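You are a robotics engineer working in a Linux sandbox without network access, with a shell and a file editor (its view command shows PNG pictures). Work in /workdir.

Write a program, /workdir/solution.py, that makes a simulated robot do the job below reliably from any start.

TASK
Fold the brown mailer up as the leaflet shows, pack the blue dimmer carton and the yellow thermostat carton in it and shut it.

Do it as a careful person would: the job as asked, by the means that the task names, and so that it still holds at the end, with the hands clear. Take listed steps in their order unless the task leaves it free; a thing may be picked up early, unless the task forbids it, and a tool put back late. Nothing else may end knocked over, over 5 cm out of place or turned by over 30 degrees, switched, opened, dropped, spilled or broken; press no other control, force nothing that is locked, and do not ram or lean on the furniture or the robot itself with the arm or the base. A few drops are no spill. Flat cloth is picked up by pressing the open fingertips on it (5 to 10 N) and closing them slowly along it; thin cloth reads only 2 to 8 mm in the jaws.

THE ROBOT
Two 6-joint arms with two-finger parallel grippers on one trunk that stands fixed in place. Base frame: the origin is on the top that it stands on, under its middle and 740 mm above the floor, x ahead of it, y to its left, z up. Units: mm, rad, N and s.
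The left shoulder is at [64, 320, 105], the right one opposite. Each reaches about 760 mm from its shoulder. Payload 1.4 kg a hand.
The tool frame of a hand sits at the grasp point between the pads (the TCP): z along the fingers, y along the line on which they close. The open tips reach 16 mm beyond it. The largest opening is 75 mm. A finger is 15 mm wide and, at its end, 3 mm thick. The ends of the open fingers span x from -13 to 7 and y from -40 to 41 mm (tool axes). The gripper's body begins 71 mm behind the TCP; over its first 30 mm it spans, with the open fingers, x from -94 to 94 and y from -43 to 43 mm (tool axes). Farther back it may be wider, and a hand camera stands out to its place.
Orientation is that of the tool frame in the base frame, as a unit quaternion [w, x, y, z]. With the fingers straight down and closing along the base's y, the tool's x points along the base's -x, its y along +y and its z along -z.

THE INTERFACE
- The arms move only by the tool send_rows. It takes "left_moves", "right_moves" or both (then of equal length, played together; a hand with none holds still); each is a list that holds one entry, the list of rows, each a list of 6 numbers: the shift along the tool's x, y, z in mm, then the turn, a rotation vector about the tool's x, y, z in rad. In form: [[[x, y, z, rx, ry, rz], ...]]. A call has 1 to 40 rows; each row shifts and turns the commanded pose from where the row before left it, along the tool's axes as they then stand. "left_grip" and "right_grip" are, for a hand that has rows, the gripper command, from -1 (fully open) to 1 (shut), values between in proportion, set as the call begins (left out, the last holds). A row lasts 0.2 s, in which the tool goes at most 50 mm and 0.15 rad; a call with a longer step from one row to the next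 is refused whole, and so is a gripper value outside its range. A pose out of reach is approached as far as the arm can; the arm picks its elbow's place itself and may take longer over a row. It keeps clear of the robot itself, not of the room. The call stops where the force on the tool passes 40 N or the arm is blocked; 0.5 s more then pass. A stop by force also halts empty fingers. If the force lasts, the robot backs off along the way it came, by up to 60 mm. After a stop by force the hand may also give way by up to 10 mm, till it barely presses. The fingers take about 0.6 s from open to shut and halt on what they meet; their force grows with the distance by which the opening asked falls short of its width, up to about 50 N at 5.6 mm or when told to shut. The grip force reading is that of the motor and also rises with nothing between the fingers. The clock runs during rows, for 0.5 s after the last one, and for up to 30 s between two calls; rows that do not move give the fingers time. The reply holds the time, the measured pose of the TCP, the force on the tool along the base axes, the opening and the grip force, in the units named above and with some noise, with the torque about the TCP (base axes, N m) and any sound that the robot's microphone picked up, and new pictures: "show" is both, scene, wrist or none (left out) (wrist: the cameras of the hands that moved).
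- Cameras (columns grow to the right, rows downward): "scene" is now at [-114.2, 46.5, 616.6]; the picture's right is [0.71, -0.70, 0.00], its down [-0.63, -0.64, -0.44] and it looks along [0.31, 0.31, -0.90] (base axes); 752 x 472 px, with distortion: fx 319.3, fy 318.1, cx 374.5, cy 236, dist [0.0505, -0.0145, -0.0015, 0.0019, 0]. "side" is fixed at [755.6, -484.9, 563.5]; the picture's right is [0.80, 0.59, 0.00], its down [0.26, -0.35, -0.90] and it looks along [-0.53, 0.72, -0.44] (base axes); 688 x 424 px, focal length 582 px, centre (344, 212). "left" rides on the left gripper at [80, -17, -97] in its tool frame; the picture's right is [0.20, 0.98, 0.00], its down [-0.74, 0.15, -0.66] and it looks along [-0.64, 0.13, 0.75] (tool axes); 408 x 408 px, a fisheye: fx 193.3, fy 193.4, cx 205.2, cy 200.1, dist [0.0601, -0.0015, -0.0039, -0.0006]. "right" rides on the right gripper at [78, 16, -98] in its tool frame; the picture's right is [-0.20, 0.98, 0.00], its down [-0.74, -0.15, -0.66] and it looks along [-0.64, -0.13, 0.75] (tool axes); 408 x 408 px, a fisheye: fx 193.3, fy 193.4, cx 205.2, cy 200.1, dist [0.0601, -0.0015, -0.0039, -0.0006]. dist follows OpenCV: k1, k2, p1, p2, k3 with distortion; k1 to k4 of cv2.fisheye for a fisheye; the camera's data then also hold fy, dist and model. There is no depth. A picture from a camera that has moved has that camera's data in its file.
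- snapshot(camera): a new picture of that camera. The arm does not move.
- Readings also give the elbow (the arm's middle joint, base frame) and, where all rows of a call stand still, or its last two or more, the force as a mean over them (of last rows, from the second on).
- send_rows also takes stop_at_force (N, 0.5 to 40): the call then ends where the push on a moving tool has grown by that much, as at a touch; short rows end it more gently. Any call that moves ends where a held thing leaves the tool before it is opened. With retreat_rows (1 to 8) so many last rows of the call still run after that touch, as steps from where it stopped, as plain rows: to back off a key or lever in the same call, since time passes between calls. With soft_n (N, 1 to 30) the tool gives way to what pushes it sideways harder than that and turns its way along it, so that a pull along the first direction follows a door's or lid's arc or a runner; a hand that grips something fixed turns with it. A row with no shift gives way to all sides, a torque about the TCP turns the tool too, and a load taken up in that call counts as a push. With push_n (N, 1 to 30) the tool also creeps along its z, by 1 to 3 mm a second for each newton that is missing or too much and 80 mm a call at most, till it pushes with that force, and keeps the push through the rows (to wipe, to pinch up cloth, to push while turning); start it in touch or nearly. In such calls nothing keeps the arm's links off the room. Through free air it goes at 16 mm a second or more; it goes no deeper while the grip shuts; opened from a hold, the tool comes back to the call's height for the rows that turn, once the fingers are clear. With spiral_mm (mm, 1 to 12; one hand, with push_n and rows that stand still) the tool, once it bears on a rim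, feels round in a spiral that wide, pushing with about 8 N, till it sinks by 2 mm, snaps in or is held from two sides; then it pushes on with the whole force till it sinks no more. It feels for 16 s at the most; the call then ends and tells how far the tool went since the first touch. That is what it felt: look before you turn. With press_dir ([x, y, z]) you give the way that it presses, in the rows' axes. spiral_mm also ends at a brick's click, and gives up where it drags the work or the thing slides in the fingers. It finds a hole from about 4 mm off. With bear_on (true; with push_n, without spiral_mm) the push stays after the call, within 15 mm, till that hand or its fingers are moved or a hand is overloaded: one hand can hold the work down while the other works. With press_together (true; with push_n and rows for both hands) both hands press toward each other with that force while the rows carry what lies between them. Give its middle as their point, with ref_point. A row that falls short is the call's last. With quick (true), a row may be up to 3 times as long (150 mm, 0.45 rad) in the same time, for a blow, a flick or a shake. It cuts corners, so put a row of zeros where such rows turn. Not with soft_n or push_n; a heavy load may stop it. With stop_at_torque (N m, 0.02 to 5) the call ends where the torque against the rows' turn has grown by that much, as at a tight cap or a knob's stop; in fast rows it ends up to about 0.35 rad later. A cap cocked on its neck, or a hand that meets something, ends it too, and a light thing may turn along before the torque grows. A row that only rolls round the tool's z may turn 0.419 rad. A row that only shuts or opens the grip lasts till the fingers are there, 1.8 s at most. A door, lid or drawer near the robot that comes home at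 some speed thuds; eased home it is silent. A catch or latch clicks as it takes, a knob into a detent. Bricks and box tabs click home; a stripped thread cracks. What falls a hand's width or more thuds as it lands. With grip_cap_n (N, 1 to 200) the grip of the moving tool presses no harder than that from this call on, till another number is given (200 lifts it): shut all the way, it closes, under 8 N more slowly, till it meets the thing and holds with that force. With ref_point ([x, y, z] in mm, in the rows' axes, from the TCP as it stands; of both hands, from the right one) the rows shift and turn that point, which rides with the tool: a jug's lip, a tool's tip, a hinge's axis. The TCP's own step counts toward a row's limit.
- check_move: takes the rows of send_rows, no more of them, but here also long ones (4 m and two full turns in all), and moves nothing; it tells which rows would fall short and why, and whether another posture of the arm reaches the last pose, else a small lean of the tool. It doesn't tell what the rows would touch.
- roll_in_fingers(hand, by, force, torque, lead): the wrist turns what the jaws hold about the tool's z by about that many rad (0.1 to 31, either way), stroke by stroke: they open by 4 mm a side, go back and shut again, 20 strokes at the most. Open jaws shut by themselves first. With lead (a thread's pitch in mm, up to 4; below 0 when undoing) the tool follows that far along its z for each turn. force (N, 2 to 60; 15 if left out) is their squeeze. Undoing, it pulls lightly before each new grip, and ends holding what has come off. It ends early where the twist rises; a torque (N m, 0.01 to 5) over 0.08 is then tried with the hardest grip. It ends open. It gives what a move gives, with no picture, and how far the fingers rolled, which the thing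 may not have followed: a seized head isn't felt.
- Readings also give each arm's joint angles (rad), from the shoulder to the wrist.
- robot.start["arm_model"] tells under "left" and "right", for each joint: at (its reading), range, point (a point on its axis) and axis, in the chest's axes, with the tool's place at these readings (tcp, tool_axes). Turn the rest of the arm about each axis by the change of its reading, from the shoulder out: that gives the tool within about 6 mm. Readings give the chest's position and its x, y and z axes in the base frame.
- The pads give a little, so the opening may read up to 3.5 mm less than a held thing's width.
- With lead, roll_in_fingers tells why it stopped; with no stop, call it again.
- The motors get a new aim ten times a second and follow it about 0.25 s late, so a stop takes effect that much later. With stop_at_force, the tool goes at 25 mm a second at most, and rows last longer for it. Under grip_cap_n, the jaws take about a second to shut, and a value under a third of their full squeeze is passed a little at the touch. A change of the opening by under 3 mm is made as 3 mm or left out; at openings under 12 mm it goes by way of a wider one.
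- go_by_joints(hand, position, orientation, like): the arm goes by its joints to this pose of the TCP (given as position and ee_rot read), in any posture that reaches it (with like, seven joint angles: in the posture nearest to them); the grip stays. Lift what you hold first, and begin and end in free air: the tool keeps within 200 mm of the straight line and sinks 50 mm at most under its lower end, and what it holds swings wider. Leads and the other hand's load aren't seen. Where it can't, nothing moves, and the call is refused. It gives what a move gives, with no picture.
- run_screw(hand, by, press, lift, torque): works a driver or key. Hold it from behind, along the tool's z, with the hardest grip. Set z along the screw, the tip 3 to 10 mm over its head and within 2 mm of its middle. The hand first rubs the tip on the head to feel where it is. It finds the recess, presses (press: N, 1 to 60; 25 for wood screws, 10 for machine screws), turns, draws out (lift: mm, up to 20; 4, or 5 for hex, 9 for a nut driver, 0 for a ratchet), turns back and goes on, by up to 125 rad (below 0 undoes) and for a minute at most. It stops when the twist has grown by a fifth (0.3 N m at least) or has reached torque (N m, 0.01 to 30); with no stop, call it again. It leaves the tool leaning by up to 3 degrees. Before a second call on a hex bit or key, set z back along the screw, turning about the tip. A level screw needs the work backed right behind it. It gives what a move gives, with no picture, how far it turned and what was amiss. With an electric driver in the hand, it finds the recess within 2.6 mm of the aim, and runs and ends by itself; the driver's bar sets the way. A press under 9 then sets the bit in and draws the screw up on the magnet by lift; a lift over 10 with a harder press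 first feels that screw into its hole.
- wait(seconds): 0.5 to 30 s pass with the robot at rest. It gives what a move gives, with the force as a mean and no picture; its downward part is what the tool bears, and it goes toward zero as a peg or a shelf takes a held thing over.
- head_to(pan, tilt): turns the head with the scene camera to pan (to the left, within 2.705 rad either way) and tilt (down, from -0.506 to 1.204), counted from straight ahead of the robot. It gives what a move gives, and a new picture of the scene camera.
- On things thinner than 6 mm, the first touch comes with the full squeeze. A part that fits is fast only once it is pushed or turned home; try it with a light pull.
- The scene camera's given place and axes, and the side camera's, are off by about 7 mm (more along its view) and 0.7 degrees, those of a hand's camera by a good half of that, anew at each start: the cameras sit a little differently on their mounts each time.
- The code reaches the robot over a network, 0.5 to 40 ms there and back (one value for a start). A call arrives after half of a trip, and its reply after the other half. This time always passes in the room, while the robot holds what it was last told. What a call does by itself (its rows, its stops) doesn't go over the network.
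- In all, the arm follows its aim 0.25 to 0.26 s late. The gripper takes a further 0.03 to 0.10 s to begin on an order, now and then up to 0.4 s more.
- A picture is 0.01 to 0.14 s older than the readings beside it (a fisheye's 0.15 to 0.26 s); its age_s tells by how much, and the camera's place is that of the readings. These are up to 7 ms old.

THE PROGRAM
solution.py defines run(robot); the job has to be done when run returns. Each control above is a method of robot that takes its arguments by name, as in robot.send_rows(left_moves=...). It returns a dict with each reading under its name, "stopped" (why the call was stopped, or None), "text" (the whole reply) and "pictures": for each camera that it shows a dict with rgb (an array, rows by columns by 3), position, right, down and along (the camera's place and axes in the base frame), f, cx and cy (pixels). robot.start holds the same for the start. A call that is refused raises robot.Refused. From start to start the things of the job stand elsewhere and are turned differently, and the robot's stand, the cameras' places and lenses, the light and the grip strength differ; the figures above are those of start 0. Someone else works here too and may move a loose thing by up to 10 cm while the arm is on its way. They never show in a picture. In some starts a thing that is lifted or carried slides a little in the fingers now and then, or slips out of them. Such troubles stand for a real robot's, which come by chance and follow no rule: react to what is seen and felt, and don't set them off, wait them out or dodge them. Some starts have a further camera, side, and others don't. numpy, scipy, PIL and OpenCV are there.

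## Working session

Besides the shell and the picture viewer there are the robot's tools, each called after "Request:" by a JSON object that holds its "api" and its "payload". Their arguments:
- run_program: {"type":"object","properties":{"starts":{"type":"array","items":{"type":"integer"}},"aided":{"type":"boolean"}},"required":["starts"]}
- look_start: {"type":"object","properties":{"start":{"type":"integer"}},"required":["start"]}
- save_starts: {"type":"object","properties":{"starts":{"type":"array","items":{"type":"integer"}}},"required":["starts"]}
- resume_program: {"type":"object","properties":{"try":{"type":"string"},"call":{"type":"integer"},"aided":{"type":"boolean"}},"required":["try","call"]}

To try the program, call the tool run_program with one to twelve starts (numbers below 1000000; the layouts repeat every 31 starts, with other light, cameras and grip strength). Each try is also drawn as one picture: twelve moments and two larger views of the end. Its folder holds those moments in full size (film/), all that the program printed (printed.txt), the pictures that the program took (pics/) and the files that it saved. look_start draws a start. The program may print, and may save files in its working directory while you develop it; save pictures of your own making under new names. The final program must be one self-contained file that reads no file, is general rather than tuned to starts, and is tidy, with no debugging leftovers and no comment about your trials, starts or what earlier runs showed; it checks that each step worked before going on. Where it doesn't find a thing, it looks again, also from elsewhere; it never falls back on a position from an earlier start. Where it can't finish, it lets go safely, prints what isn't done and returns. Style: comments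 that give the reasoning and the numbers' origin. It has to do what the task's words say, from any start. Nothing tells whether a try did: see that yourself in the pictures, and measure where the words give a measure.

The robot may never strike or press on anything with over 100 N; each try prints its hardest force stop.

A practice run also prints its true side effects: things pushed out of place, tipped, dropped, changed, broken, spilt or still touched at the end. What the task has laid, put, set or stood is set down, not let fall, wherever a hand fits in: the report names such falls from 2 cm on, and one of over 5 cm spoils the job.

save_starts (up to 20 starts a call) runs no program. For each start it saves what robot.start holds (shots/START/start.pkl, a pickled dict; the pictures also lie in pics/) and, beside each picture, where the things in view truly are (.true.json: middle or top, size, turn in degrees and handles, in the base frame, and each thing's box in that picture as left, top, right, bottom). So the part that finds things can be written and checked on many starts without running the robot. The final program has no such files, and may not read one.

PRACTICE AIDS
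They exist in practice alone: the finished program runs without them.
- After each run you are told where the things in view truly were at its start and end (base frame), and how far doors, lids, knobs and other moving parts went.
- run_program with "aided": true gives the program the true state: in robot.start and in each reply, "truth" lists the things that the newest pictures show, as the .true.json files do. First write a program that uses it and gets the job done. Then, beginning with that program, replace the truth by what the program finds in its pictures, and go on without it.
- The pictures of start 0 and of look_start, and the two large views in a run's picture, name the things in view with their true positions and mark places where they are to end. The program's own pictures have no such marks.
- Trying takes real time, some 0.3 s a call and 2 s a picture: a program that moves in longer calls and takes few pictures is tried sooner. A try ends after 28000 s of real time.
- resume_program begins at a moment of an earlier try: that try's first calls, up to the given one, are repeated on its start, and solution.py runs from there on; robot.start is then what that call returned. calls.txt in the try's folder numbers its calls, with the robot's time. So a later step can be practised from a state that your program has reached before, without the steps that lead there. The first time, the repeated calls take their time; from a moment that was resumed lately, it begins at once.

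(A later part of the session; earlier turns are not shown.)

```bash
cd /workdir; cat src/f_fold.py
```

```text
# ------------------------------------------------------------------ folding

SET = 25      # rows: held for 5 s, a crease comes to rest at 0.6 of the angle that it was bent to


class Rehearsal:
    """Stands in for the Body, moves nothing, and notes the worst strain of a step. That is 0 if it can be done as written,
    and 1 if a hand has to lean by 12 degrees, or if hand or card all but touch something or leave the table."""

    rehearses = True

    def __init__(self, body, room, obstacles, limit):
        self.arms, self.other, self.room, self.obstacles, self.limit = body.arms, body.other, room, obstacles, limit
        self.strain, self.clicks, self.places, self.openings = 0, 0, {}, {}

    def suffer(self, strain):
        self.strain = max(self.strain, strain)
        if strain > self.limit:
            raise Trouble('no room')

    def gaps(self, points):
        return self.obstacles.query(points, distance_upper_bound=70)[0]

    def lay(self, mailer):
        """The mailer lies there, and the hands are away. The finished box is pressed on near its back wall,
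        and work on its lid pushes it back by up to 25 mm."""
        cloud, self.places = mailer.cloud(), {}
        self.suffer((45 - self.room.support([placed(mailer.pose, (0, 62, 0)) if len(mailer.locked) == 2 else cloud.mean(0)])) / 40)
        self.suffer(2.2 - self.gaps(cloud).min() / 12)
        self.suffer(.75 - np.linalg.norm(cloud - MAST[0, :3], axis=1).min() / 80)

    def move(self, paths, grip=(), **_):
        self.openings.update(grip)
        paths = {arm: poses if isinstance(poses, list) else [poses] for arm, poses in paths.items()}
        for poses in zip(*paths.values()):
            for arm, pose in zip(paths, poses):
                if -1 < pose[0][2] < 5:
                    self.suffer((30 - self.room.support([pose[0]])) / 25)
                q, lean = arm.nearest(pose)
                self.suffer(lean / (12 * RAD))
                balls = self.places[arm] = arm.balls(q, self.openings.get(arm) or 0)
                self.suffer(1 - (self.gaps(balls[:, :3]) - balls[:, 3]).min() / 20)
            if len(self.places) == 2:
                self.suffer((5 - gap_between(*self.places.values())) / 20)

    def travel(self, arm, pose, opening):
        self.move({arm: pose}, {arm: opening})

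    def touch(self, poses, known=True):
        self.move(poses)

    def wait(self, seconds):
        pass

    def holds(self, arm, least=0):
        return True

    def where(self, arm, expected):
        return expected


class Hand:
    """One hand at the mailer. Steps are written in mailer axes; side = -1 mirrors them in X.
    A waypoint is (point, attitude) or (point, attitude, force). The point is that of the trailing fingertip.
    An attitude is (tilt, toward, camera, pitch): the first three as for tool(), and by the pitch the
    fingertips swing away from the camera's side. Where toward is None, or the attitude is given as the tool's axes,
    the point lies midway between the fingertips."""

    def __init__(self, body, arm, mailer, side):
        self.body, self.arm, self.mailer, self.side, self.opening = body, arm, mailer, side, 0

    def partner(self):
        return Hand(self.body, self.body.other(self.arm), self.mailer, self.side)

    def axes(self):
        return rot_z(self.mailer.pose[2]) @ np.diag([self.side, 1, 1])

    def pose(self, point, attitude, force=None):
        R = attitude
        if isinstance(attitude, tuple):
            tilt, toward, camera, pitch = attitude
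            R = tool(tilt, toward or 0, camera) @ rot([0, -pitch * RAD, 0])
            if toward is not None:
                point = point + R[:, 1] * np.sign(R[:2, 1] @ (cosd(toward), sind(toward))) * self.opening / 2
        pose = placed(self.mailer.pose, [0, 0, 0]) + self.axes() @ point, self.axes() @ R * (1, self.side, 1)
        return pose if force is None else self.arm.loaded(pose, self.axes() @ force)

    def miss(self, point, attitude):
        """From a waypoint to where the fingertips are, in mailer axes."""
        expected = self.pose(point, attitude)[0]
        return self.axes().T @ (self.body.where(self.arm, expected) - expected)

    def go(self, *waypoints, opening=None, **options):
        if opening is not None:
            self.opening, options['grip'] = opening, {self.arm: opening}
        self.body.move({self.arm: [self.pose(*w) for w in waypoints]}, **options)

    def follow(self, *waypoints, **options):
        """Go through waypoints one at a time, and make up at each for what the fingertips fell short by at the last:
        the creases' forces are known only roughly, and the arm is soft."""
        lag = np.zeros(3)
        for point, attitude, *force in waypoints:
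            self.go((point + lag, attitude, *force), **options)
            lag -= .8 * self.miss(point, attitude)
            lag *= min(1, 30 / (np.linalg.norm(lag) + 1e-9))
        return lag

    def reach(self, point, attitude, opening=0):
        self.opening = opening or 0
        self.body.travel(self.arm, self.pose(point, attitude), opening)

    def touch(self, point, attitude, known=True):
        self.body.touch({self.arm: self.pose(point, attitude)}, known)

    def bear(self, point, attitude, force):
        """Set the fingertips on the card from right above and press on it."""
        self.go((point + 8 * UP, attitude), step=15, rest=0)
        self.go((point, attitude), (point, attitude, force), step=7)

    def grip(self, point, attitude, what):
        self.go((point, attitude), opening=0, rest=3)
        if not self.body.holds(self.arm):
            raise Trouble(f'the fingers missed the {what}')


def hand_at(body, mailer, side):
    """The hand that works on one side of the mailer, when its lid is away from the robot."""
    return Hand(body, body.arms[side > 0], mailer, side)


class Crease:
    """A level crease, by one of its points and the way in which its panel lies when flat."""

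    def __init__(self, point, away, height=MID):
        self.point, self.away = vec(*point, height), vec(*away, 0)

    def ray(self, angle):
        return self.away * cosd(angle) + UP * sind(angle)

    def at(self, angle, radius, outside=0):
        """A point of the panel when it is folded to `angle`, or a point so far off its outer side."""
        return self.point + self.ray(angle) * radius - self.ray(angle + 90) * outside

    def push(self, angle, radius, attitude, force=0, down=0):
        """The waypoint of a fingertip that pushes the panel to `angle`."""
        return self.at(angle, radius, 3), attitude, self.ray(angle + 90) * force - down * UP


def prise(hand, crease, length, attitude, angle, push, lift):
    """Lift a flap that lies flat by its bare edge, far enough to leave it standing a little open. No fingertip
    fits under the card, so it is pushed against the edge, thrice as hard as it has to lift, and holds by friction."""
    def edge(a, push, lift, inward=0):
        return crease.at(a, length + 2 - inward, .5), attitude, crease.ray(a + 90) * lift - crease.ray(a) * push

    before = crease.at(0, length + 14, .5)
    for _ in range(4):
        hand.touch(before, attitude)
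        # It slides up to the edge while it bears on the table, so that it meets the edge at its very foot.
        hand.go((before, attitude, -4 * UP), edge(0, 4, -4, 8), edge(0, push, -4), step=8)
        hand.go(*(edge(a, push, lift) for a in np.linspace(0, angle, 4)[1:]), step=14)
        # Had it slipped off, the push would have carried the hand some 4 mm a newton past the edge.
        point = edge(angle, 0, 0)[0]
        held = np.linalg.norm(point + hand.miss(point, attitude) - crease.point) > length - 2 * push
        hand.body.note(f'lifted {held}')
        back = [edge(angle - 8, 0, 0)] if held else [(edge(min(angle + 15, 42), 0, 0)[0], attitude)]
        hand.go(*back, (edge(angle - 8, 0, 0, -20)[0], attitude), (before + 8 * crease.away + 25 * UP, attitude), step=20)
        if held:
            return
    raise Trouble('a flap could not be lifted by its edge')


def take_edge(hand, crease, length, attitude, depth, what):
    """Grip a panel whose edge stands a little off the table. The hand cannot lie flatter than 36 degrees,
    so one finger goes under the edge and lifts the panel that far first."""
    hand.go((crease.at(0, length + 24) + 28 * UP, attitude), (crease.at(0, length + 16) + 9 * UP, attitude),
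            (crease.at(0, length - 16) + 9 * UP, attitude), step=10, rest=0, opening=50)
    hand.go(*((crease.at(a, length - 25), attitude) for a in (12, 24, 36)), (crease.at(36, length - depth), attitude), step=16)
    hand.body.note('under')
    hand.grip(crease.at(38, length - depth), attitude, what)


def press_over(wall, toward, pitch, tilts):
    """Waypoints that press a wall on to 155 degrees, from where it springs back to upright. From 140 degrees on its
    ears bear on the side flaps, so that takes 30 N; the push is kept so steep that the mailer does not slide."""
    return [wall.push(a, 50, (tilt, toward, 0, pitch), force, down)
            for tilt, (a, force, down) in zip(tilts, ((135, 5, 4), (146, 12, 5), (155, 24, 4)))]


def lid_side(mailer):
    """The walls are raised with the lid to the robot's right (1) or to its left (-1)."""
    return 1 if np.cos(mailer.pose[2]) < 0 else -1


def raise_back_wall(body, mailer):
    """Stand the back wall up, and leave the front wall a little open."""
    side = lid_side(mailer)
    front, back = (Hand(body, arm, mailer, side) for arm in body.arms[::side])
    floor, front_wall, back_wall = Crease((-52, 59), (0, -1)), Crease((-52, -59), (0, -1)), Crease((-15, 59), (0, 1))

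    # The back wall's crease is broken first, by lifting the floor. A crease is weaker once it has been bent;
    # lifted from the lid's end, the lid's own crease would give and the wall would never rise.
    on_wall, steep, upright = vec(-20, 92, 4), (15, -90, 0, 8), (4, 90, 0, 3)
    tilt, slope = mailer.angles['floor'], mailer.angles['floor'] + mailer.angles['front']

    def gripped(angle, tilt=0, radius=30):
        return floor.at(tilt, 118) + front_wall.ray(angle) * radius, (90 - angle, 90, 0, 8)

    def lower(tilt):
        front.go(*(gripped(40, tilt * u) for u in (.66, .33, 0)), (*gripped(40), -5 * UP), step=12)

    # That leaves the front wall's edge in the air. Gripped and brought down again, it holds the mailer.
    waiting = [(vec(0, 220, 150), (25, -90, 0, 15)), (vec(0, 310, 110), (40, -90, 0, 20))]
    if slope < 18:
        back.reach(on_wall + 45 * UP, steep)
        front.reach(floor.at(0, 210) + 45 * UP, upright)
        back.bear(on_wall, steep, vec(0, -5, -26))
        prise(front, floor, 180.3, upright, 39, 11, 3)
        take_edge(front, floor, 180.3, gripped(38)[1], 32, 'front wall')
        lower(38)
        back.go((on_wall, steep), (on_wall + 60 * UP, steep), *waiting)
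    else:                                                              # an earlier try has got that far
        back.reach(*waiting[1])
        front.reach(gripped(slope, tilt, 95)[0], gripped(max(slope, 38))[1], 50)
        if slope < 38:
            take_edge(front, Crease(floor.at(tilt, 118)[:2], (0, -1), floor.at(tilt, 118)[2]), 62.3, gripped(38)[1], 32, 'front wall')
        else:
            front.go((gripped(slope, tilt)[0] - 25 * front_wall.ray(slope + 90), gripped(slope)[1]), step=15)
            front.grip(*gripped(slope, tilt), 'front wall')
        lower(tilt)
    front.go((*gripped(55), vec(0, 8, -20)), step=10)
    body.note('held')

    # The back wall has no free edge: swung up by the tuck, it leaves room under the lid to push the wall itself.
    chain, low = Crease((10, 59), (0, 1)), (52, -90, 0, 14)

    def swung(angle, radius):
        return chain.at(angle, radius), (min(90 - angle, 54), -90, 0, min(14 + angle / 2, 30))

    take_edge(back, chain, 232.5, low, 45, 'tuck')
    back.go(*(swung(a, 187) for a in (50, 65, 80, 95, 80, 65, 50)), step=22, rest=0)
    back.go(swung(48, 186), opening=40, rest=2)
    back.go(swung(46, 265), (vec(10, 305, 110), (48, -90, 0, 25)))
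    back.go((vec(5, 295, 50), low), (vec(0, 250, 35), low), (vec(-15, 130, 22), low), (vec(-15, 90, 42), low), back_wall.push(88, 52, low),
            back_wall.push(105, 52, low, 4), opening=0, step=15)
    body.note('pushed')
    front.go((*gripped(35), vec(0, 10, -16)), step=10)                 # ducks under the lid
    back.go(back_wall.push(120, 51, (44, -90, 0, 14), 4, 2), *press_over(back_wall, -90, 14, (36, 30, 26)), step=7, rest=SET)
    body.note('pressed')
    back.go(*(back_wall.push(a, 50, (tilt, -90, 0, 14)) for a, tilt in ((140, 34), (120, 44), (100, 52))),
            (vec(-15, 110, 45), low), (vec(0, 215, 50), low), step=15)
    front.go(gripped(35), step=12, rest=0)
    front.go((front_wall.at(24, 34, 2), gripped(38)[1]), opening=40, rest=1)
    front.go((front_wall.at(28, 85), gripped(38)[1]), (vec(-30, -190, 55), (40, 90, 0, 8)))
    mailer.angles.update(floor=0, back=88, front=24)


def raise_front_wall(body, mailer):
    """Push the front wall over, from under its raised edge. The holder stands on the floor, before the lid."""
    side = lid_side(mailer)
    hand, holder = (Hand(body, arm, mailer, side) for arm in body.arms[::side])
    wall, low = Crease((-52, -59), (0, -1)), (46, 90, 0, 4)
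    on_floor, steep = vec(70, 8, 4), (10, 180, 0, 10)
    hand.reach(wall.at(0, 95) + 35 * UP, low)
    holder.reach(on_floor + vec(10, 0, 70), steep)
    holder.bear(on_floor, steep, vec(0, -3, -25))
    body.note('held')
    hand.go((wall.at(0, 76) + 11 * UP, low), (wall.at(0, 51) + 11 * UP, low), step=10, rest=0)
    hand.follow(*(wall.push(a, 50, low, force) for a, force in ((40, 3), (60, 5), (80, 5), (100, 5), (120, 5), (137, 6))), step=8)
    hand.go(wall.push(146, 50, (41, 90, 0, 4), 15), wall.push(150, 50, (41, 90, 0, 4), 26), step=8, rest=SET)
    body.note('pressed')
    hand.go(*(wall.push(a, 50, low) for a in (140, 120, 95)), (wall.at(50, 70), low), (wall.at(40, 120), (35, 90, 0, 8)), step=15)
    holder.go((on_floor, steep), (on_floor + vec(10, 0, 70), steep))
    mailer.angles['front'] = 88


def carry(body, mailer, way, arm, side, x):
    """Take the mailer by its standing front wall and slide it through the poses of a way."""
    hand, wall, angle = Hand(body, arm, mailer, side), Crease((x, -59), (0, -1)), min(mailer.angles['front'], 90)
    attitude = (90 - angle, 90, 0, 15)
    hand.reach(wall.at(angle, 90, 25), attitude, 50)
    hand.go((wall.at(angle, 35, 25), attitude), step=15, rest=0)
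    hand.grip(wall.at(angle, 35), attitude, 'front wall')
    path = []
    for mailer.pose in way:
        path.append(hand.pose(wall.at(angle, 35) + 2 * UP, attitude))
    body.move({hand.arm: path}, step=15)
    hand.go((wall.at(angle, 34, 20), attitude), opening=40, rest=2)
    hand.go((wall.at(angle, 90, 20), attitude))
```

```bash
cd /workdir; cat src/c_arm.py; cat tmp/lg.py
```

```text
# ------------------------------------------------------------------ moving

MOST_LEAN = 20 * RAD


class Arm:
    """One arm. A `pose` is (fingertip middle, tool axes) as they truly lie in the base frame."""

    def __init__(self, name, start):
        self.name, self.side = name, 1 if name == 'right' else -1
        self.shoulder = vec(60, -300 * self.side, 105)
        self.offset = np.zeros(9)              # true less read: six joint angles, the shoulder's place
        self.load = None                       # the carton that it holds
        self.read(start)
        self.command = self.reading
        view = View(start['pictures'][name])
        p, R = self.reading
        self.given_mount = self.mount = (R.T @ view.R, R.T @ (view.t - p))

    def read(self, reply):
        if self.name + '_position' in reply:
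            self.reading = (vec(*reply[self.name + '_position']), from_quat(reply[self.name + '_ee_rot']))
            self.force = vec(*reply.get(self.name + '_mean force', reply[self.name + '_wrist_force']))
            self.opening = reply[self.name + '_gripper_width']

    def joints(self, read=None):
        return inverse(*(read or self.reading), self.shoulder)[0]

    def true_tcp(self, q, offset):
        return forward(q + offset[:6], self.shoulder + offset[6:])

    def pose_at(self, q):
        p, R = self.true_tcp(q, self.offset)
        return p + R @ TIP, R

    def pose(self):
        return self.pose_at(self.joints())

    def aim(self):
        return self.pose_at(self.joints(self.command))

    def solve(self, pose):
        """The joint readings that put the hand at a pose, and their room (rad) to the limits;
        200 mm between the hand and the robot's body count as one radian."""
        p, R = pose[0] - pose[1] @ TIP, pose[1]
        q, stretch = inverse(p, R, self.shoulder + self.offset[6:])
        q = q - self.offset[:6]
        return q, min(stretch, self.joint_room(q))

    def nearest(self, pose):
        """The joint readings for a pose. Where the joints lack room for it, the fingertips keep their place and
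        the hand leans as little as will do; that lean (rad) is given too."""
        point, R = pose
        lean = np.zeros(3)
        for _ in range(6):
            q, room = self.solve((point, rot(lean) @ R))
            if room > .02 or np.linalg.norm(lean) > MOST_LEAN:
                break
            slope = vec(*(self.solve((point, rot(lean + e) @ R))[1] - room for e in np.eye(3) * .01)) / .01
            lean += slope * (.03 - room) / (slope @ slope + 1e-3)
        return q, np.linalg.norm(lean) if room > .02 else np.inf

    def joint_room(self, q):
        return min((q - JOINT_LOW).min(), (JOINT_HIGH - q).min(), body_gap(q, self.shoulder) / 200)

    def balls(self, q=None, opening=None):
        q = self.joints() if q is None else q
        balls = arm_balls(q + self.offset[:6], self.shoulder + self.offset[6:], self.opening if opening is None else opening)
        return np.vstack([balls, [*balls[:4, :3].mean(0), 40]]) if self.load else balls

    def room(self, poses):
        return min(self.solve(pose)[1] for pose in poses)

    def loaded(self, pose, force):
        """The pose to command so that the fingertips, at `pose`, press with `force` (N). The joints are
        springs; across the fingers the hand gives 5 mm for each newton, far too much to leave out."""
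        q = self.solve(pose)[0]
        tip = self.pose_at(q)[0]
        torque = np.array([(self.pose_at(q + e)[0] - tip) @ force for e in np.eye(6) * 1e-4]) / 1e-4
        bend = torque / JOINT_STIFFNESS
        # An arm that stays much over 100 mm behind its command counts as blocked.
        return self.pose_at(q + bend * min(1, 85 / (np.linalg.norm(self.pose_at(q + bend)[0] - tip) + 1e-9)))

    def camera_at(self, q, offset):
        p, R = self.true_tcp(q, offset)
        return R @ self.mount[0], p + R @ self.mount[1]


def parked(arm, ahead, aside):
    return vec(ahead, -arm.side * aside, 110), tool(10, -arm.side * 30, 180)


def as_balls(things):
    return np.pad(np.vstack([thing.cloud() for thing in things]), ((0, 0), (0, 1)))


def too_long(a, b):
    return np.linalg.norm(b[0] - a[0]) > 48 or np.linalg.norm(rotvec(a[1].T @ b[1])) > .145


def part_way(a, b, u):
    return a[0] + (b[0] - a[0]) * u, a[1] @ rot(rotvec(a[1].T @ b[1]) * u)


def find_route(arm, first, last, opening, obstacles):
    """Joint angles that lead from first to last clear of the table and of the obstacles (balls), or None.
    The way keeps 20 mm from everything, but for its ends, which may lie nearer."""
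    def clearance(q):
        balls = arm.balls(q, opening)
        return min(gap_between(balls, obstacles), (balls[:, 2] - balls[:, 3]).min() - 3), balls[0, :3]

    ends = [clearance(first), clearance(last)]

    def free(a, b):
        steps = np.linspace(0, 1, int(abs(b - a).max() / .05) + 3)[1:]
        for u in steps[np.argsort(abs(steps - .5))]:
            q = a + (b - a) * u
            gap, tip = clearance(q)
            need = min(20, *(least - 3 + .25 * np.linalg.norm(tip - end) for least, end in ends))
            if gap < need or arm.joint_room(q) < 0 or q[2] < .4:          # under 0.4 the elbow is about to straighten
                return False
        return True

    # Two trees grow from the ends, at random and ever wider, till they meet.
    random, trees = np.random.default_rng(0), ([[first]], [[last]])
    if free(first, last):
        return [last]
    for k in range(400):
        own, other = trees[k % 2], trees[1 - k % 2]
        q = first + (last - first) * random.random() + random.normal(size=6) * min(.15 + k / 200, .7) * vec(1, 1, 1, 1, .6, .6)
        way = min(own, key=lambda way: abs(way[-1] - q).max())
        q = np.clip(way[-1] + (q - way[-1]) * min(1, .5 / abs(q - way[-1]).max()), JOINT_LOW + .05, JOINT_HIGH - .05)
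        if free(way[-1], q):
            own.append(way + [q])
            for rest in sorted(other, key=lambda way: abs(way[-1] - q).max())[:2]:
                if free(q, rest[-1]):
                    way = (own[-1] + rest[::-1])[::1 - k % 2 * 2]
                    short = [first]
                    while len(way) > 1:
                        way = way[next((i for i in range(len(way) - 1, 1, -1) if free(way[0], way[i])), 1):]
                        short.append(way[0])
                    return short[1:]
    return None


class Body:
    """Both arms and the cameras. `things` are what they have to keep clear of; each gives a cloud() of points."""

    rehearses = False

    def __init__(self, robot):
        self.robot, self.things, self.clicks = robot, [], 0
        self.head_shift = np.zeros(6)          # how the head's camera sits off on its mount
        self.last_look = None                  # is called once, when the hands have travelled and are about to touch
        self.left, self.right = self.arms = [Arm(name, robot.start) for name in ('left', 'right')]

    def take(self, reply):
        for arm in self.arms:
            arm.read(reply)
        self.clicks += (reply.get('heard') or '').count('click')
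        return reply

    def other(self, arm):
        return self.left if arm is self.right else self.right

    def balls(self):
        return np.vstack([arm.balls() for arm in self.arms])

    def wait(self, seconds):
        self.take(self.robot.wait(seconds=seconds))

    def move(self, paths, step=25, rest=1, grip=None, **options):
        """Take each arm of `paths` straight through its poses, at `step` mm a row, then stand for `rest` rows."""
        check, self.last_look = self.last_look, None
        if check:
            check()
        paths = {arm: list(p) if isinstance(p, list) else [p] for arm, p in paths.items()}
        legs = max(1, *map(len, paths.values()))
        paths = {arm: ([arm.aim()] + p + (p[-1:] or [arm.aim()]) * legs) for arm, p in paths.items()}
        track = {arm: [] for arm in paths}
        for k in range(legs):
            n = max(max(np.linalg.norm(p[k + 1][0] - p[k][0]) / step,
                        np.linalg.norm(rotvec(p[k][1].T @ p[k + 1][1])) / .11) for p in paths.values())
            for arm, p in paths.items():
                for u in np.linspace(0, 1, max(1, int(np.ceil(n))) + 1)[1:]:
                    q, lean = arm.nearest(part_way(p[k], p[k + 1], u))
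                    if lean > MOST_LEAN:
                        raise Trouble(f'the {arm.name} hand cannot reach {p[k + 1][0].round()}')
                    track[arm].append(q)
        self.send(track, rest, grip or {}, options)

    def travel(self, arm, pose, opening):
        """Take an arm through free air to a pose, round whatever is in the way. An opening of None keeps the grip."""
        q, (goal, lean) = arm.joints(arm.command), arm.nearest(pose)
        obstacles = np.vstack([self.other(arm).balls(), as_balls(self.things)])
        route = lean < MOST_LEAN and find_route(arm, q, goal, max(opening or 0, arm.opening), obstacles)
        if not route:
            raise Trouble(f'the {arm.name} hand has no way to {pose[0].round()}')
        track = []
        for corner in route:
            fine = q + (corner - q) * np.linspace(0, 1, 9)[:, None]
            ends = [forward(angles, arm.shoulder) for angles in fine]
            rows = 8 * max(max(np.linalg.norm(b - a) / 30, np.linalg.norm(rotvec(A.T @ B)) / .12)
                           for (a, A), (b, B) in zip(ends, ends[1:]))
            track += list(q + (corner - q) * np.linspace(0, 1, int(rows) + 2)[1:, None])
            q = corner
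        self.send({arm: track}, 1, {} if opening is None else {arm: opening}, {})

    def send(self, track, rest, grip, options):
        for arm, width in grip.items():
            options[arm.name + '_grip'] = float(np.clip(1 - width / 37.5, -1, 1))
        self.play({arm: [forward(q, arm.shoulder) for q in angles + angles[-1:] * rest] for arm, angles in track.items()}, options)

    def play(self, track, options):
        """Send poses, as the arms read them, as rows."""
        track, k = {arm: [arm.command] + poses for arm, poses in track.items()}, 1
        while k < len(next(iter(track.values()))):
            if any(too_long(*poses[k - 1:k + 1]) for poses in track.values()):
                for poses in track.values():
                    poses.insert(k, part_way(*poses[k - 1:k + 1], .5))
            else:
                k += 1
        for first in range(1, k, 40):
            for arm, poses in track.items():
                rows = []
                for p, R in poses[first:first + 40]:
                    p0, R0 = arm.command
                    rows.append(np.r_[R0.T @ (p - p0), rotvec(R0.T @ R)].round(6).tolist())
                    arm.command = (p, R)
                options[arm.name + '_moves'] = [rows]
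            try:
                reply = self.take(self.robot.send_rows(**options))
            except self.robot.Refused as refusal:
                reply = {'stopped': str(refusal)}
            if reply['stopped'] or 'out of reach' in reply['text']:
                meant = {arm: track.get(arm) or [arm.command] * k for arm in self.arms}
                for arm in self.arms if reply['stopped'] else track:      # a stop unloads both arms
                    arm.command = arm.reading
                # Card that slides between the fingers counts as lost, though it is meant to slide: take up the push and go on.
                slid = re.search(r'row (\d+).*left the tool', reply['stopped'] or '')
                if not slid or any(arm.load for arm in self.arms):
                    raise Trouble(reply['stopped'] or 'a hand fell short of its way')
                row = min(first + int(slid[1]) - 1, k - 1)
                return self.play({arm: [part_way(arm.reading, poses[row], u) for u in (.3, .6, .85)] + poses[row:]
                                  for arm, poses in meant.items()}, options)

    def holds(self, arm, least=.8):
        """Shut jaws read 0 when they are empty, and 1.9 on one layer of card."""
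        return arm.opening > least

    def where(self, arm, expected):
        return arm.pose()[0]

    def touch(self, poses, known=True):
        """Lower hands till they bear on what should lie right under them at `poses`. Where its height is known, correct
        the arms' heights by it: pictures fix the height only to 4 mm, more than the card is thick."""
        def lowered(by):
            return {arm: (p - by * UP, R) for arm, (p, R) in poses.items()}

        self.move(lowered(-8), step=12, rest=0)
        for depth in (10, 16):
            self.move(lowered(depth), step=5, rest=2)
            # A free hand rests within 2 mm of its aim; 4.5 mm above it, it presses with about 5 N.
            landed = [arm for arm in poses if arm.pose()[0][2] - arm.aim()[0][2] > 4.5]
            if len(landed) == len(poses):
                break
        for arm in landed if known else ():
            arm.offset[8] -= arm.pose()[0][2] - poses[arm][0][2]
        return landed

    def head_view(self, pan=0):
        """A new picture of the head's camera, nearly as far down as it looks."""
        reply = self.take(self.robot.head_to(pan=float(pan), tilt=1.15))
        view = View(reply['pictures']['scene'], self.balls())
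        view.R, view.t = remounted(view.given, self.head_shift)
        return view

    def hand_view(self, arm):
        """A new picture of a hand's camera, placed by the calibrated arm."""
        view = View(self.robot.snapshot(camera=arm.name)['pictures'][arm.name])
        view.R, view.t = arm.camera_at(arm.joints(), arm.offset)
        return view

# lg.py RUN a b : readings of calls a..b in mailer axes, with the true hinges
import sys,pickle,glob,os,re; sys.path.insert(0,'/workdir'); os.chdir('/workdir/tmp')
from solution import *
import builtins; print=builtins.print
d=sorted(glob.glob(f'../runs/{sys.argv[1]}*'))[-1]; log=pickle.load(open(d+'/log.pkl','rb')); a,b=int(sys.argv[2]),int(sys.argv[3]); M=None; H={}; last={}
st=pickle.load(open('../shots/0/start.pkl','rb')); arms={n:Arm(n,st) for n in('left','right')}
f=lambda v:','.join(f'{x:.0f}' for x in v).replace('-0,','0,')
for e in log:
    r=e['reply']
    for t in r.get('truth') or []:
        if t['name']=='brown mailer': M=vec(*t['centre'][:2],t['yaw']*RAD); H['M']=f"{f(t['centre'][:2])},{t['yaw']:.0f}"+(f" tilt{t['tilt']}" if t['tilt']>1 else '')
        elif 'now' in t: H[''.join(w[0] for w in t['name'].split()[2:])]=f"{t['now']:.0f}".replace('-0','0')
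    for A in arms.values(): A.read(r)
    if a<=e['n']<=b:
        s=f"{e['n']} t{r.get('t',0):.0f} {'' if e['name']=='send_rows' else e['name'][:4]}"
        for n,A in arms.items():
            A.command,A.offset,_=e['cmd'][n]; p=A.pose()[0]; fr=M if M is not None else np.zeros(3)
            t=f" | {n[0]} {f(within(fr,p))} e{f(rot_z(-fr[2])@(p-A.aim()[0]))} F{f(rot_z(-fr[2])@A.force)} w{A.opening:.0f}"
            key=np.r_[p,A.opening,A.aim()[0]]
            if (abs(p[1])<330 or p[2]<100) and (n not in last or abs(key-last[n]).max()>2): s+=t; last[n]=key
        ch={k:v for k,v in H.items() if last.get(k,'0')!=v}; last.update(ch)
        print(s,'|',' '.join(f'{k}={v}' for k,v in ch.items()),r.get('heard') or '',(r.get('stopped') or '')[:50])
```

```bash
cd /workdir; cat src/j_job.py
```

```text
# ------------------------------------------------------------------ the job

# The mailer's poses that leave the joints most room: lid to one side while the walls are raised, then away from the robot.
SIDEWAYS = (vec(285, -15, 196 * RAD), vec(285, 15, -16 * RAD))
FACING = (vec(295, 0, -90 * RAD),)
PARKS = ((230, 400), (200, 470), (330, 450), (120, 520), (300, 330))      # ahead and aside
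HEAD = vec(-100, 0, 617)
EASY = .3                                # strain that is not worth moving the mailer for


def apart(a, b):
    """How much two poses of the mailer differ, on the scale of strain: 200 mm or 60 degrees count as one."""
    return np.linalg.norm(a[:2] - b[:2]) / 200 + abs(wrap(a[2] - b[2])) / (60 * RAD)


class Step:
    """A part of the job: how it is done, how to tell that it is, and where. Its place has to suit all `trials`."""

    def __init__(self, name, act, done, places=FACING, trials=None, needed=True):
        self.name, self.act, self.done, self.places, self.trials, self.needed = name, act, done, places, trials or [act], needed
        self.tries = 0

    def is_open(self, mailer):
        return not self.done(mailer) and (self.needed or self.tries < 2)


class Job:
    def __init__(self, robot):
        self.body = Body(robot)
        self.survey = Survey(self.body)
        self.cartons = [Carton('blue', 'dimmer', (50, 75, 22), 27), Carton('yellow', 'thermostat', (42, 62, 18), -35)]
        self.mailer = self.room = self.obstacles = None
        self.left_to_do = ['find the mailer']

    # -- looking

    def know(self, mailer):
        self.mailer = mailer
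        around = [self.room] + [carton for carton in self.cartons if not (carton.packed or carton.lies_in(mailer) or self.holder(carton))]
        self.body.things = around + [mailer]
        self.obstacles = cKDTree(as_balls(around)[:, :3])

    def holder(self, carton):
        return next((arm for arm in self.body.arms if arm.load is carton), None)

    def others(self):
        """What else may look like card."""
        return self.room.patches

    def park(self, arms, showing, choice=0):
        """Take arms aside, to where they hide least of some points from the head; a later choice takes them elsewhere."""
        things, rays = as_balls(self.body.things), showing - HEAD
        rays /= np.linalg.norm(rays, axis=1)[:, None]
        for arm in sorted(arms, key=lambda arm: -arm.pose()[0][2]):           # the upper hand is the freer one
            options = []
            for k, place in enumerate(PARKS):
                pose = parked(arm, *place)
                balls = arm.balls(arm.nearest(pose)[0], 75)
                to = balls[:, :3] - HEAD
                hidden = (rays @ to.T > np.sqrt((to ** 2).sum(1) - balls[:, 3] ** 2)).any(1).mean()
                options.append((hidden + max(0, 1 - gap_between(balls, things) / 30) + .01 * k, pose))
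            options.sort(key=lambda option: option[0])
            pose = options[min(choice, len(options) - 1)][1]
            if np.linalg.norm(arm.aim()[0] - pose[0]) > 10:
                self.body.travel(arm, pose, None if arm.load else 75)

    def look(self, before=None):
        """See where and how the mailer stands, beginning from what is expected, and from what it was `before`."""
        guesses, found = [self.mailer], []
        for choice in range(3):
            self.park(self.body.arms, self.mailer.cloud(), choice)
            mailer, sighting = see_mailer(self.body.head_view(), guesses, self.others())
            doubt, shown = sighting.doubt(mailer)
            found.append((doubt + max(0, .6 - shown), mailer))
            self.body.seen(mailer, doubt, shown)
            if found[-1][0] < .03:
                break
            guesses = [mailer, before or self.mailer]
        doubt, mailer = min(found, key=lambda pair: pair[0])
        if doubt > .15:
            raise Trouble('the mailer cannot be made out')
        self.know(mailer)

    def glance(self):
        """See, past the arms, whether the mailer has been moved. Gives the view, and how far (mm) its corners have gone."""
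        view, before = self.body.head_view(), self.mailer
        mailer, sighting = follow_mailer(view, before, self.others())
        doubt, shown = sighting.doubt(mailer)
        self.body.seen(mailer, doubt, shown)
        if doubt > .05 or shown < .35:
            return view, None
        return view, mailer

    def check_unmoved(self):
        mailer = self.glance()[1]
        if mailer and apart(mailer.pose, self.mailer.pose) > .1:
            self.mailer.pose = mailer.pose
            raise Trouble('the mailer has been moved')

    def look_round(self):
        """Find the blank and what stands round it. The arms hide a part, so the head looks again once they are aside."""
        def views():
            return [self.body.head_view(pan) for pan in (1, -1, 0)]

        first = views()
        blank = find_blank(first) or find_blank([self.body.head_view(pan) for pan in (1.8, .5, -.5, -1.8)])
        if not blank:
            raise Trouble('the mailer is nowhere to be seen')
        self.room = Room(first, [blank])
        self.know(blank)
        self.calibrate(range(3))
        for view in first:
            view.R, view.t = remounted(view.given, self.body.head_shift)
        second = views()
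        self.room = Room(first + second, [follow_mailer(first[-1], blank, ())[0], self.mailer])
        for carton in self.cartons:
            any(carton.find(view, self.room.area(), self.room, self.mailer) for view in second + first)
        self.know(self.mailer)

    def calibrate(self, numbers):
        """Picture the blank with both hands, and with the head before and after, to be sure that it has lain still."""
        for _ in range(3):
            self.park(self.body.arms, self.mailer.cloud())
            self.know(self.glance()[1] or self.mailer)
            shots = {arm: [] for arm in self.body.arms}
            for arm in self.body.arms:
                for number in numbers:
                    pose = survey_pose(arm, self.mailer, number)
                    if self.strain([lambda body, _: body.travel(arm, pose, 75)], 1, lying=False) < 1:
                        self.body.travel(arm, pose, 75)
                        shots[arm].append((self.body.hand_view(arm), arm.joints()))
                self.park([arm], self.mailer.cloud())
            view, mailer = self.glance()
            if mailer and apart(mailer.pose, self.mailer.pose) < .02:
                self.mailer.pose = self.survey.enter(mailer.pose, view, shots)
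                self.body.surveyed(self.survey)
                if min(map(self.survey.count, self.body.arms)) >= 2 * len(self.survey.poses):
                    return
                numbers = [number + len(numbers) for number in numbers]
            elif not mailer:
                self.look()
        if min(map(self.survey.count, self.body.arms)) < 2:
            raise Trouble('the hands\' cameras cannot make out the blank')

    # -- finding the mailer a place

    def strain(self, acts, limit, pose=None, lying=True):
        """Rehearse acts with the mailer at a pose; gives infinity once the strain passes the limit."""
        mailer, rehearsal = self.mailer.copy(), Rehearsal(self.body, self.room, self.obstacles, limit)
        mailer.pose = mailer.pose if pose is None else pose
        try:
            for act in acts:
                if lying:
                    rehearsal.lay(mailer)
                act(rehearsal, mailer)
        except Trouble:
            return np.inf
        return max(rehearsal.strain, EASY)

    def best_place(self, step, limit):
        """The mailer's pose for a step that costs least in strain and in distance from the ideal, if under the limit."""
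        grid = np.mgrid[-90:61:15, -240:241:20, -40:41:10].reshape(3, -1).T * (1, 1, RAD)
        turns = [abs(wrap(ideal[2] - self.mailer.pose[2])) / 20 for ideal in step.places]
        options = [(apart(ideal + off, ideal) + turn - min(turns), ideal + off) for ideal, turn in zip(step.places, turns) for off in grid]
        best = None
        for distance, pose in sorted(options, key=lambda option: option[0]):
            if distance / 2 + EASY >= limit:
                break
            cost = distance / 2 + self.strain(step.trials, limit - distance / 2, pose)
            if cost < limit:
                best, limit = pose, cost
        return best, limit

    def way_to(self, goal):
        """Poses that lead the mailer to a goal, by a detour if else it would sweep things or tip off the table."""
        start, shape = self.mailer.pose, within(self.mailer.pose, self.mailer.cloud())

        def cost(corners):
            total = 0
            for a, b in zip([start] + corners, corners):
                count = int(apart(a, b) * 8) + 1
                for cloud in (placed(between(a, b, u), shape) for u in np.arange(1, count + 1) / count):
                    near = 30 - min(self.obstacles.query(cloud, distance_upper_bound=30)[0].min(), 30)
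                    total += (1 + (near / 8) ** 2 + (max(0, 35 - self.room.support([cloud.mean(0)])) / 8) ** 2) * apart(a, b) / count
            return total

        straight = cost([goal])
        if straight > 1.5 * apart(start, goal) + .3:
            vias = [between(start, goal, u) + (dx, dy, 0) for u in (0, .5, 1) for dx in (-60, 0, 60) for dy in (-120, -60, 0, 60, 120)]
            via = min(vias, key=lambda via: cost([via, goal]))
            if cost([via, goal]) < .8 * straight:
                return [via, goal]
        return [goal]

    def slide(self, goal, failures):
        """One stroke of both hands toward a pose. They slip a little, so it aims a little farther; after a failure, less far."""
        start, angles = self.mailer.pose, self.mailer.angles
        points = [p for p in PRESS_POINTS if (p[1] < 0 or angles['back'] < 15) and (p[1] > -59 or angles['front'] < 15)]
        for u in (1.15, .7, .5, .35, .25, .15)[failures:]:
            for paths in plan_strokes(self.body, self.room, points, start, between(start, goal, u)):
                if self.strain([partial(stroke, paths=paths)], .6, lying=False) < np.inf:
                    self.body.last_look = self.check_unmoved
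                    stroke(self.body, self.mailer, paths)
                    self.mailer.pose = between(start, goal, u * .8)
                    mailer = self.glance()[1]
                    return self.know(mailer) if mailer else self.look()
        raise Trouble('the hands cannot slide the blank')

    def carry(self, corners):
        """Take the mailer along a way, or as much of it as one hand can do."""
        corners = [self.mailer.pose] + corners
        way = [between(a, b, u) for a, b in zip(corners, corners[1:]) for u in np.linspace(0, 1, int(apart(a, b) * 5) + 2)[1:]]
        for count in (len(way), len(way) // 2 + 1, len(way) // 4 + 1):
            acts = [partial(carry, way=way[:count], arm=arm, side=side, x=x)
                    for arm in self.body.arms if not arm.load for side in (arm.side, -arm.side) for x in (45, 0, -45)]
            strains = [self.strain([act], 1.2, lying=False) for act in acts]
            if min(strains) < np.inf:
                return self.perform(acts[np.argmin(strains)])
        raise Trouble('no hand can move the box')

    def place(self, step):
        """Move the mailer till it lies well for a step."""
        def cost():
            return self.strain(step.trials, 1.7) + min(apart(self.mailer.pose, ideal) for ideal in step.places) / 2

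        if self.mailer.angles['lid'] > 22:                               # a lowered lid leaves no wall to take it by
            return
        margin = .15 if self.mailer.angles['front'] > 50 else .25        # carrying is exact, sliding is not
        goal, least = self.best_place(step, min(cost() - margin, 2.5))
        self.body.planned(step, cost(), goal, least)
        failures = 0
        for moves in range(9 if goal is not None else 0):
            try:
                way = self.way_to(goal)
                self.carry(way) if self.mailer.angles['front'] > 50 else self.slide(way[0], failures)
            except Trouble as trouble:
                failures += 1
                self.recover(trouble)
                self.look()
            if cost() < least + margin + .03 * moves or failures > 3:
                break
        if cost() == np.inf:
            raise Trouble(f'there is no room to {step.name}')

    # -- doing

    def recover(self, trouble):
        """Let go of the mailer and back off, the upper hand first: the lower one keeps it from springing away."""
        print(trouble)
        self.body.last_look = None
        for arm in sorted(self.body.arms, key=lambda arm: -arm.pose()[0][2]):
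            if arm.load and not self.body.holds(arm, arm.load.size[0] - 6):
                arm.load = None
            point, R = arm.pose()
            if point[2] < 100 or gap_between(arm.balls(), as_balls([self.mailer])) < 5:
                with suppress(Trouble):
                    self.body.move({arm: (point, R)}, rest=3)
                    if not arm.load:
                        self.body.move({arm: (point, R)}, rest=2, grip={arm: min(arm.opening + 20, 75)}, grip_cap_n=200)
                with suppress(Trouble):
                    self.body.move({arm: (point - 55 * R[:, 2] + 10 * UP, R)}, step=15)

    def perform(self, act):
        before, self.body.last_look = self.mailer.copy(), self.check_unmoved
        try:
            act(self.body, self.mailer)
        except Trouble as trouble:
            self.recover(trouble)
        self.body.last_look = None
        self.look(before)

    def find_carton(self, carton):
        pan = 0 if carton.pose is None else np.arctan2(carton.pose[1], carton.pose[0] - HEAD[0])
        for choice, pans in enumerate(([pan], [pan, 1, -1], [0, 1.8, -1.8])):
            self.park(self.body.arms, carton.cloud() if carton.pose is not None else self.mailer.cloud(), choice)
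            if any(carton.find(self.body.head_view(pan), self.room.area(), self.room, self.mailer) for pan in pans):
                return self.know(self.mailer)
        raise Trouble(f'the {carton.name} is nowhere to be seen')

    def fetch(self, carton):
        """Pick a carton up. The hand's own camera has the last word on where it lies."""
        self.find_carton(carton)
        for _ in range(3):
            grasps = [(arm, carton.pose + (0, 0, turn)) for arm in self.body.arms for turn in (0, np.pi)]
            leans = []
            for arm, carton.pose in grasps:
                poses = [Hand(self.body, arm, carton, 1).pose(z * UP, CARRYING) for z in (10, 62)]
                leans.append(max(arm.nearest(pose)[1] for pose in poses) - .1 * min(arm.room(poses), .3))
            arm, carton.pose = grasps[np.argmin(leans)]
            hand, expected = over_carton(self.body, carton, arm), carton.pose
            around = placed(expected, [(130 * cosd(a), 130 * sind(a), 20) for a in range(0, 360, 45)])
            if not carton.find(self.body.hand_view(arm), around, self.room, self.mailer):
                self.find_carton(carton)
                continue
            carton.pose[2] = expected[2] + wrap(2 * (carton.pose[2] - expected[2])) / 2
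            self.body.carton_seen(carton, expected)
            if apart(carton.pose, expected) < .3:
                return take_carton(hand, carton)
        raise Trouble(f'the {carton.name} is not where it was seen')

    def pack(self, carton, body, mailer):
        arm = self.holder(carton)
        if not arm:
            body.last_look = None
            self.fetch(carton)
            arm, body.last_look = self.holder(carton), self.check_unmoved
        self.know(mailer)
        hand, berth = Hand(body, arm, mailer, 1), vec(carton.berth, 0, 3)
        hand.reach(berth + vec(0, -6, 93), CARRYING, None)
        if not body.holds(arm, carton.size[0] - 6):
            raise Trouble(f'the {carton.name} has slipped out')
        set_down(hand, berth)
        carton.pose = np.r_[placed(mailer.pose, berth)[:2], mailer.pose[2]]
        self.find_carton(carton)
        carton.packed = carton.lies_in(mailer)

    def stages(self):
        """The leaflet's steps. Within a stage, one that has come undone is done again."""
        def past(angle, *names):
            return lambda mailer: all(mailer.angles[name] > angle for name in names)

        def creased(side):
            return lambda mailer: sum(mailer.angles[name] for name in side_creases(side)[2:]) > 35

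        def over_box(body, mailer):
            for arm in body.arms:
                Rehearsal.lay(body, mailer)
                Hand(body, arm, mailer, 1).reach(vec(0, -6, 96), CARRYING)

        yield [Step('raise the back wall', raise_back_wall, past(62, 'back'), SIDEWAYS, [raise_back_wall, raise_front_wall]),
               Step('raise the front wall', raise_front_wall, past(62, 'front'), SIDEWAYS)]
        # The side that has less room comes first: creased, it is shorter.
        sides = sorted((1, -1), key=lambda side: self.obstacles.query(vec(295, -200 * side, 0))[0])
        word = {1: 'right', -1: 'left'}
        yield ([Step(f'fold the {word[s]} ears in', partial(fold_ears, side=s), past(55, *side_creases(s)[:2])) for s in sides]
               + [Step(f'crease the {word[s]} side wall', partial(crease_side, side=s), creased(s)) for s in sides]
               + [Step('right the long walls', partial(right_walls, side=sides[1]), past(77, 'front', 'back'), needed=False)]
               + [Step(f'roll the {word[s]} side wall over', partial(roll_side, side=s), lambda mailer, s=s: s in mailer.locked) for s in sides])
        yield [Step(f'pack the {carton.name}', partial(self.pack, carton), lambda _, carton=carton: carton.packed, trials=[over_box])
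               for carton in self.cartons]
        shutting = [lower_lid, tuck_in, press_shut]
        yield [Step('fold the wings and the tuck', fold_lid_flaps, lambda mailer: past(75, 'wing+', 'wing-')(mailer) and past(35, 'tuck')(mailer),
                    trials=[fold_lid_flaps, *shutting])]
        # Left to itself the lid springs back to under 55 degrees; only a tuck that is inside the front wall holds it lower.
        yield [Step('lower the lid', lower_lid, past(22, 'lid'), trials=shutting),
               Step('tuck the lid in', tuck_in, past(60, 'lid')), Step('press the lid shut', press_shut, past(84, 'lid'))]

    def do(self):
        self.look_round()
        self.place(next(self.stages())[0])
        self.calibrate(range(3, 6))
        self.work()

    def work(self):
        stages = list(self.stages())
        for k, stage in enumerate(stages):
            while step := next((step for step in stage if step.is_open(self.mailer)), None):
                self.left_to_do = [step.name for step in stage if step.needed and step.is_open(self.mailer)]
                self.left_to_do += [step.name for later in stages[k + 1:] for step in later if step.needed]
                step.tries += 1
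                if step.tries > 4:
                    raise Trouble(f'could not {step.name}')
                self.place(step)
                self.body.begin(step)
                self.perform(step.act)

    def give_up(self, trouble):
        """Put back what is held and take the hands away."""
        self.recover(trouble)
        for arm in self.body.arms:
            with suppress(Trouble):
                if arm.load:
                    hand = Hand(self.body, arm, arm.load, 1)
                    hand.reach(90 * UP, CARRYING, None)
                    set_down(hand, arm.load.foot * UP)
                if self.mailer:
                    self.park([arm], self.mailer.cloud())
        print('Not done:', '; '.join(self.left_to_do))


def run(robot):
    job = Job(robot)
    try:
        job.do()
        print('The mailer is folded, packed and shut.')
    except Trouble as trouble:
        job.give_up(trouble)
```

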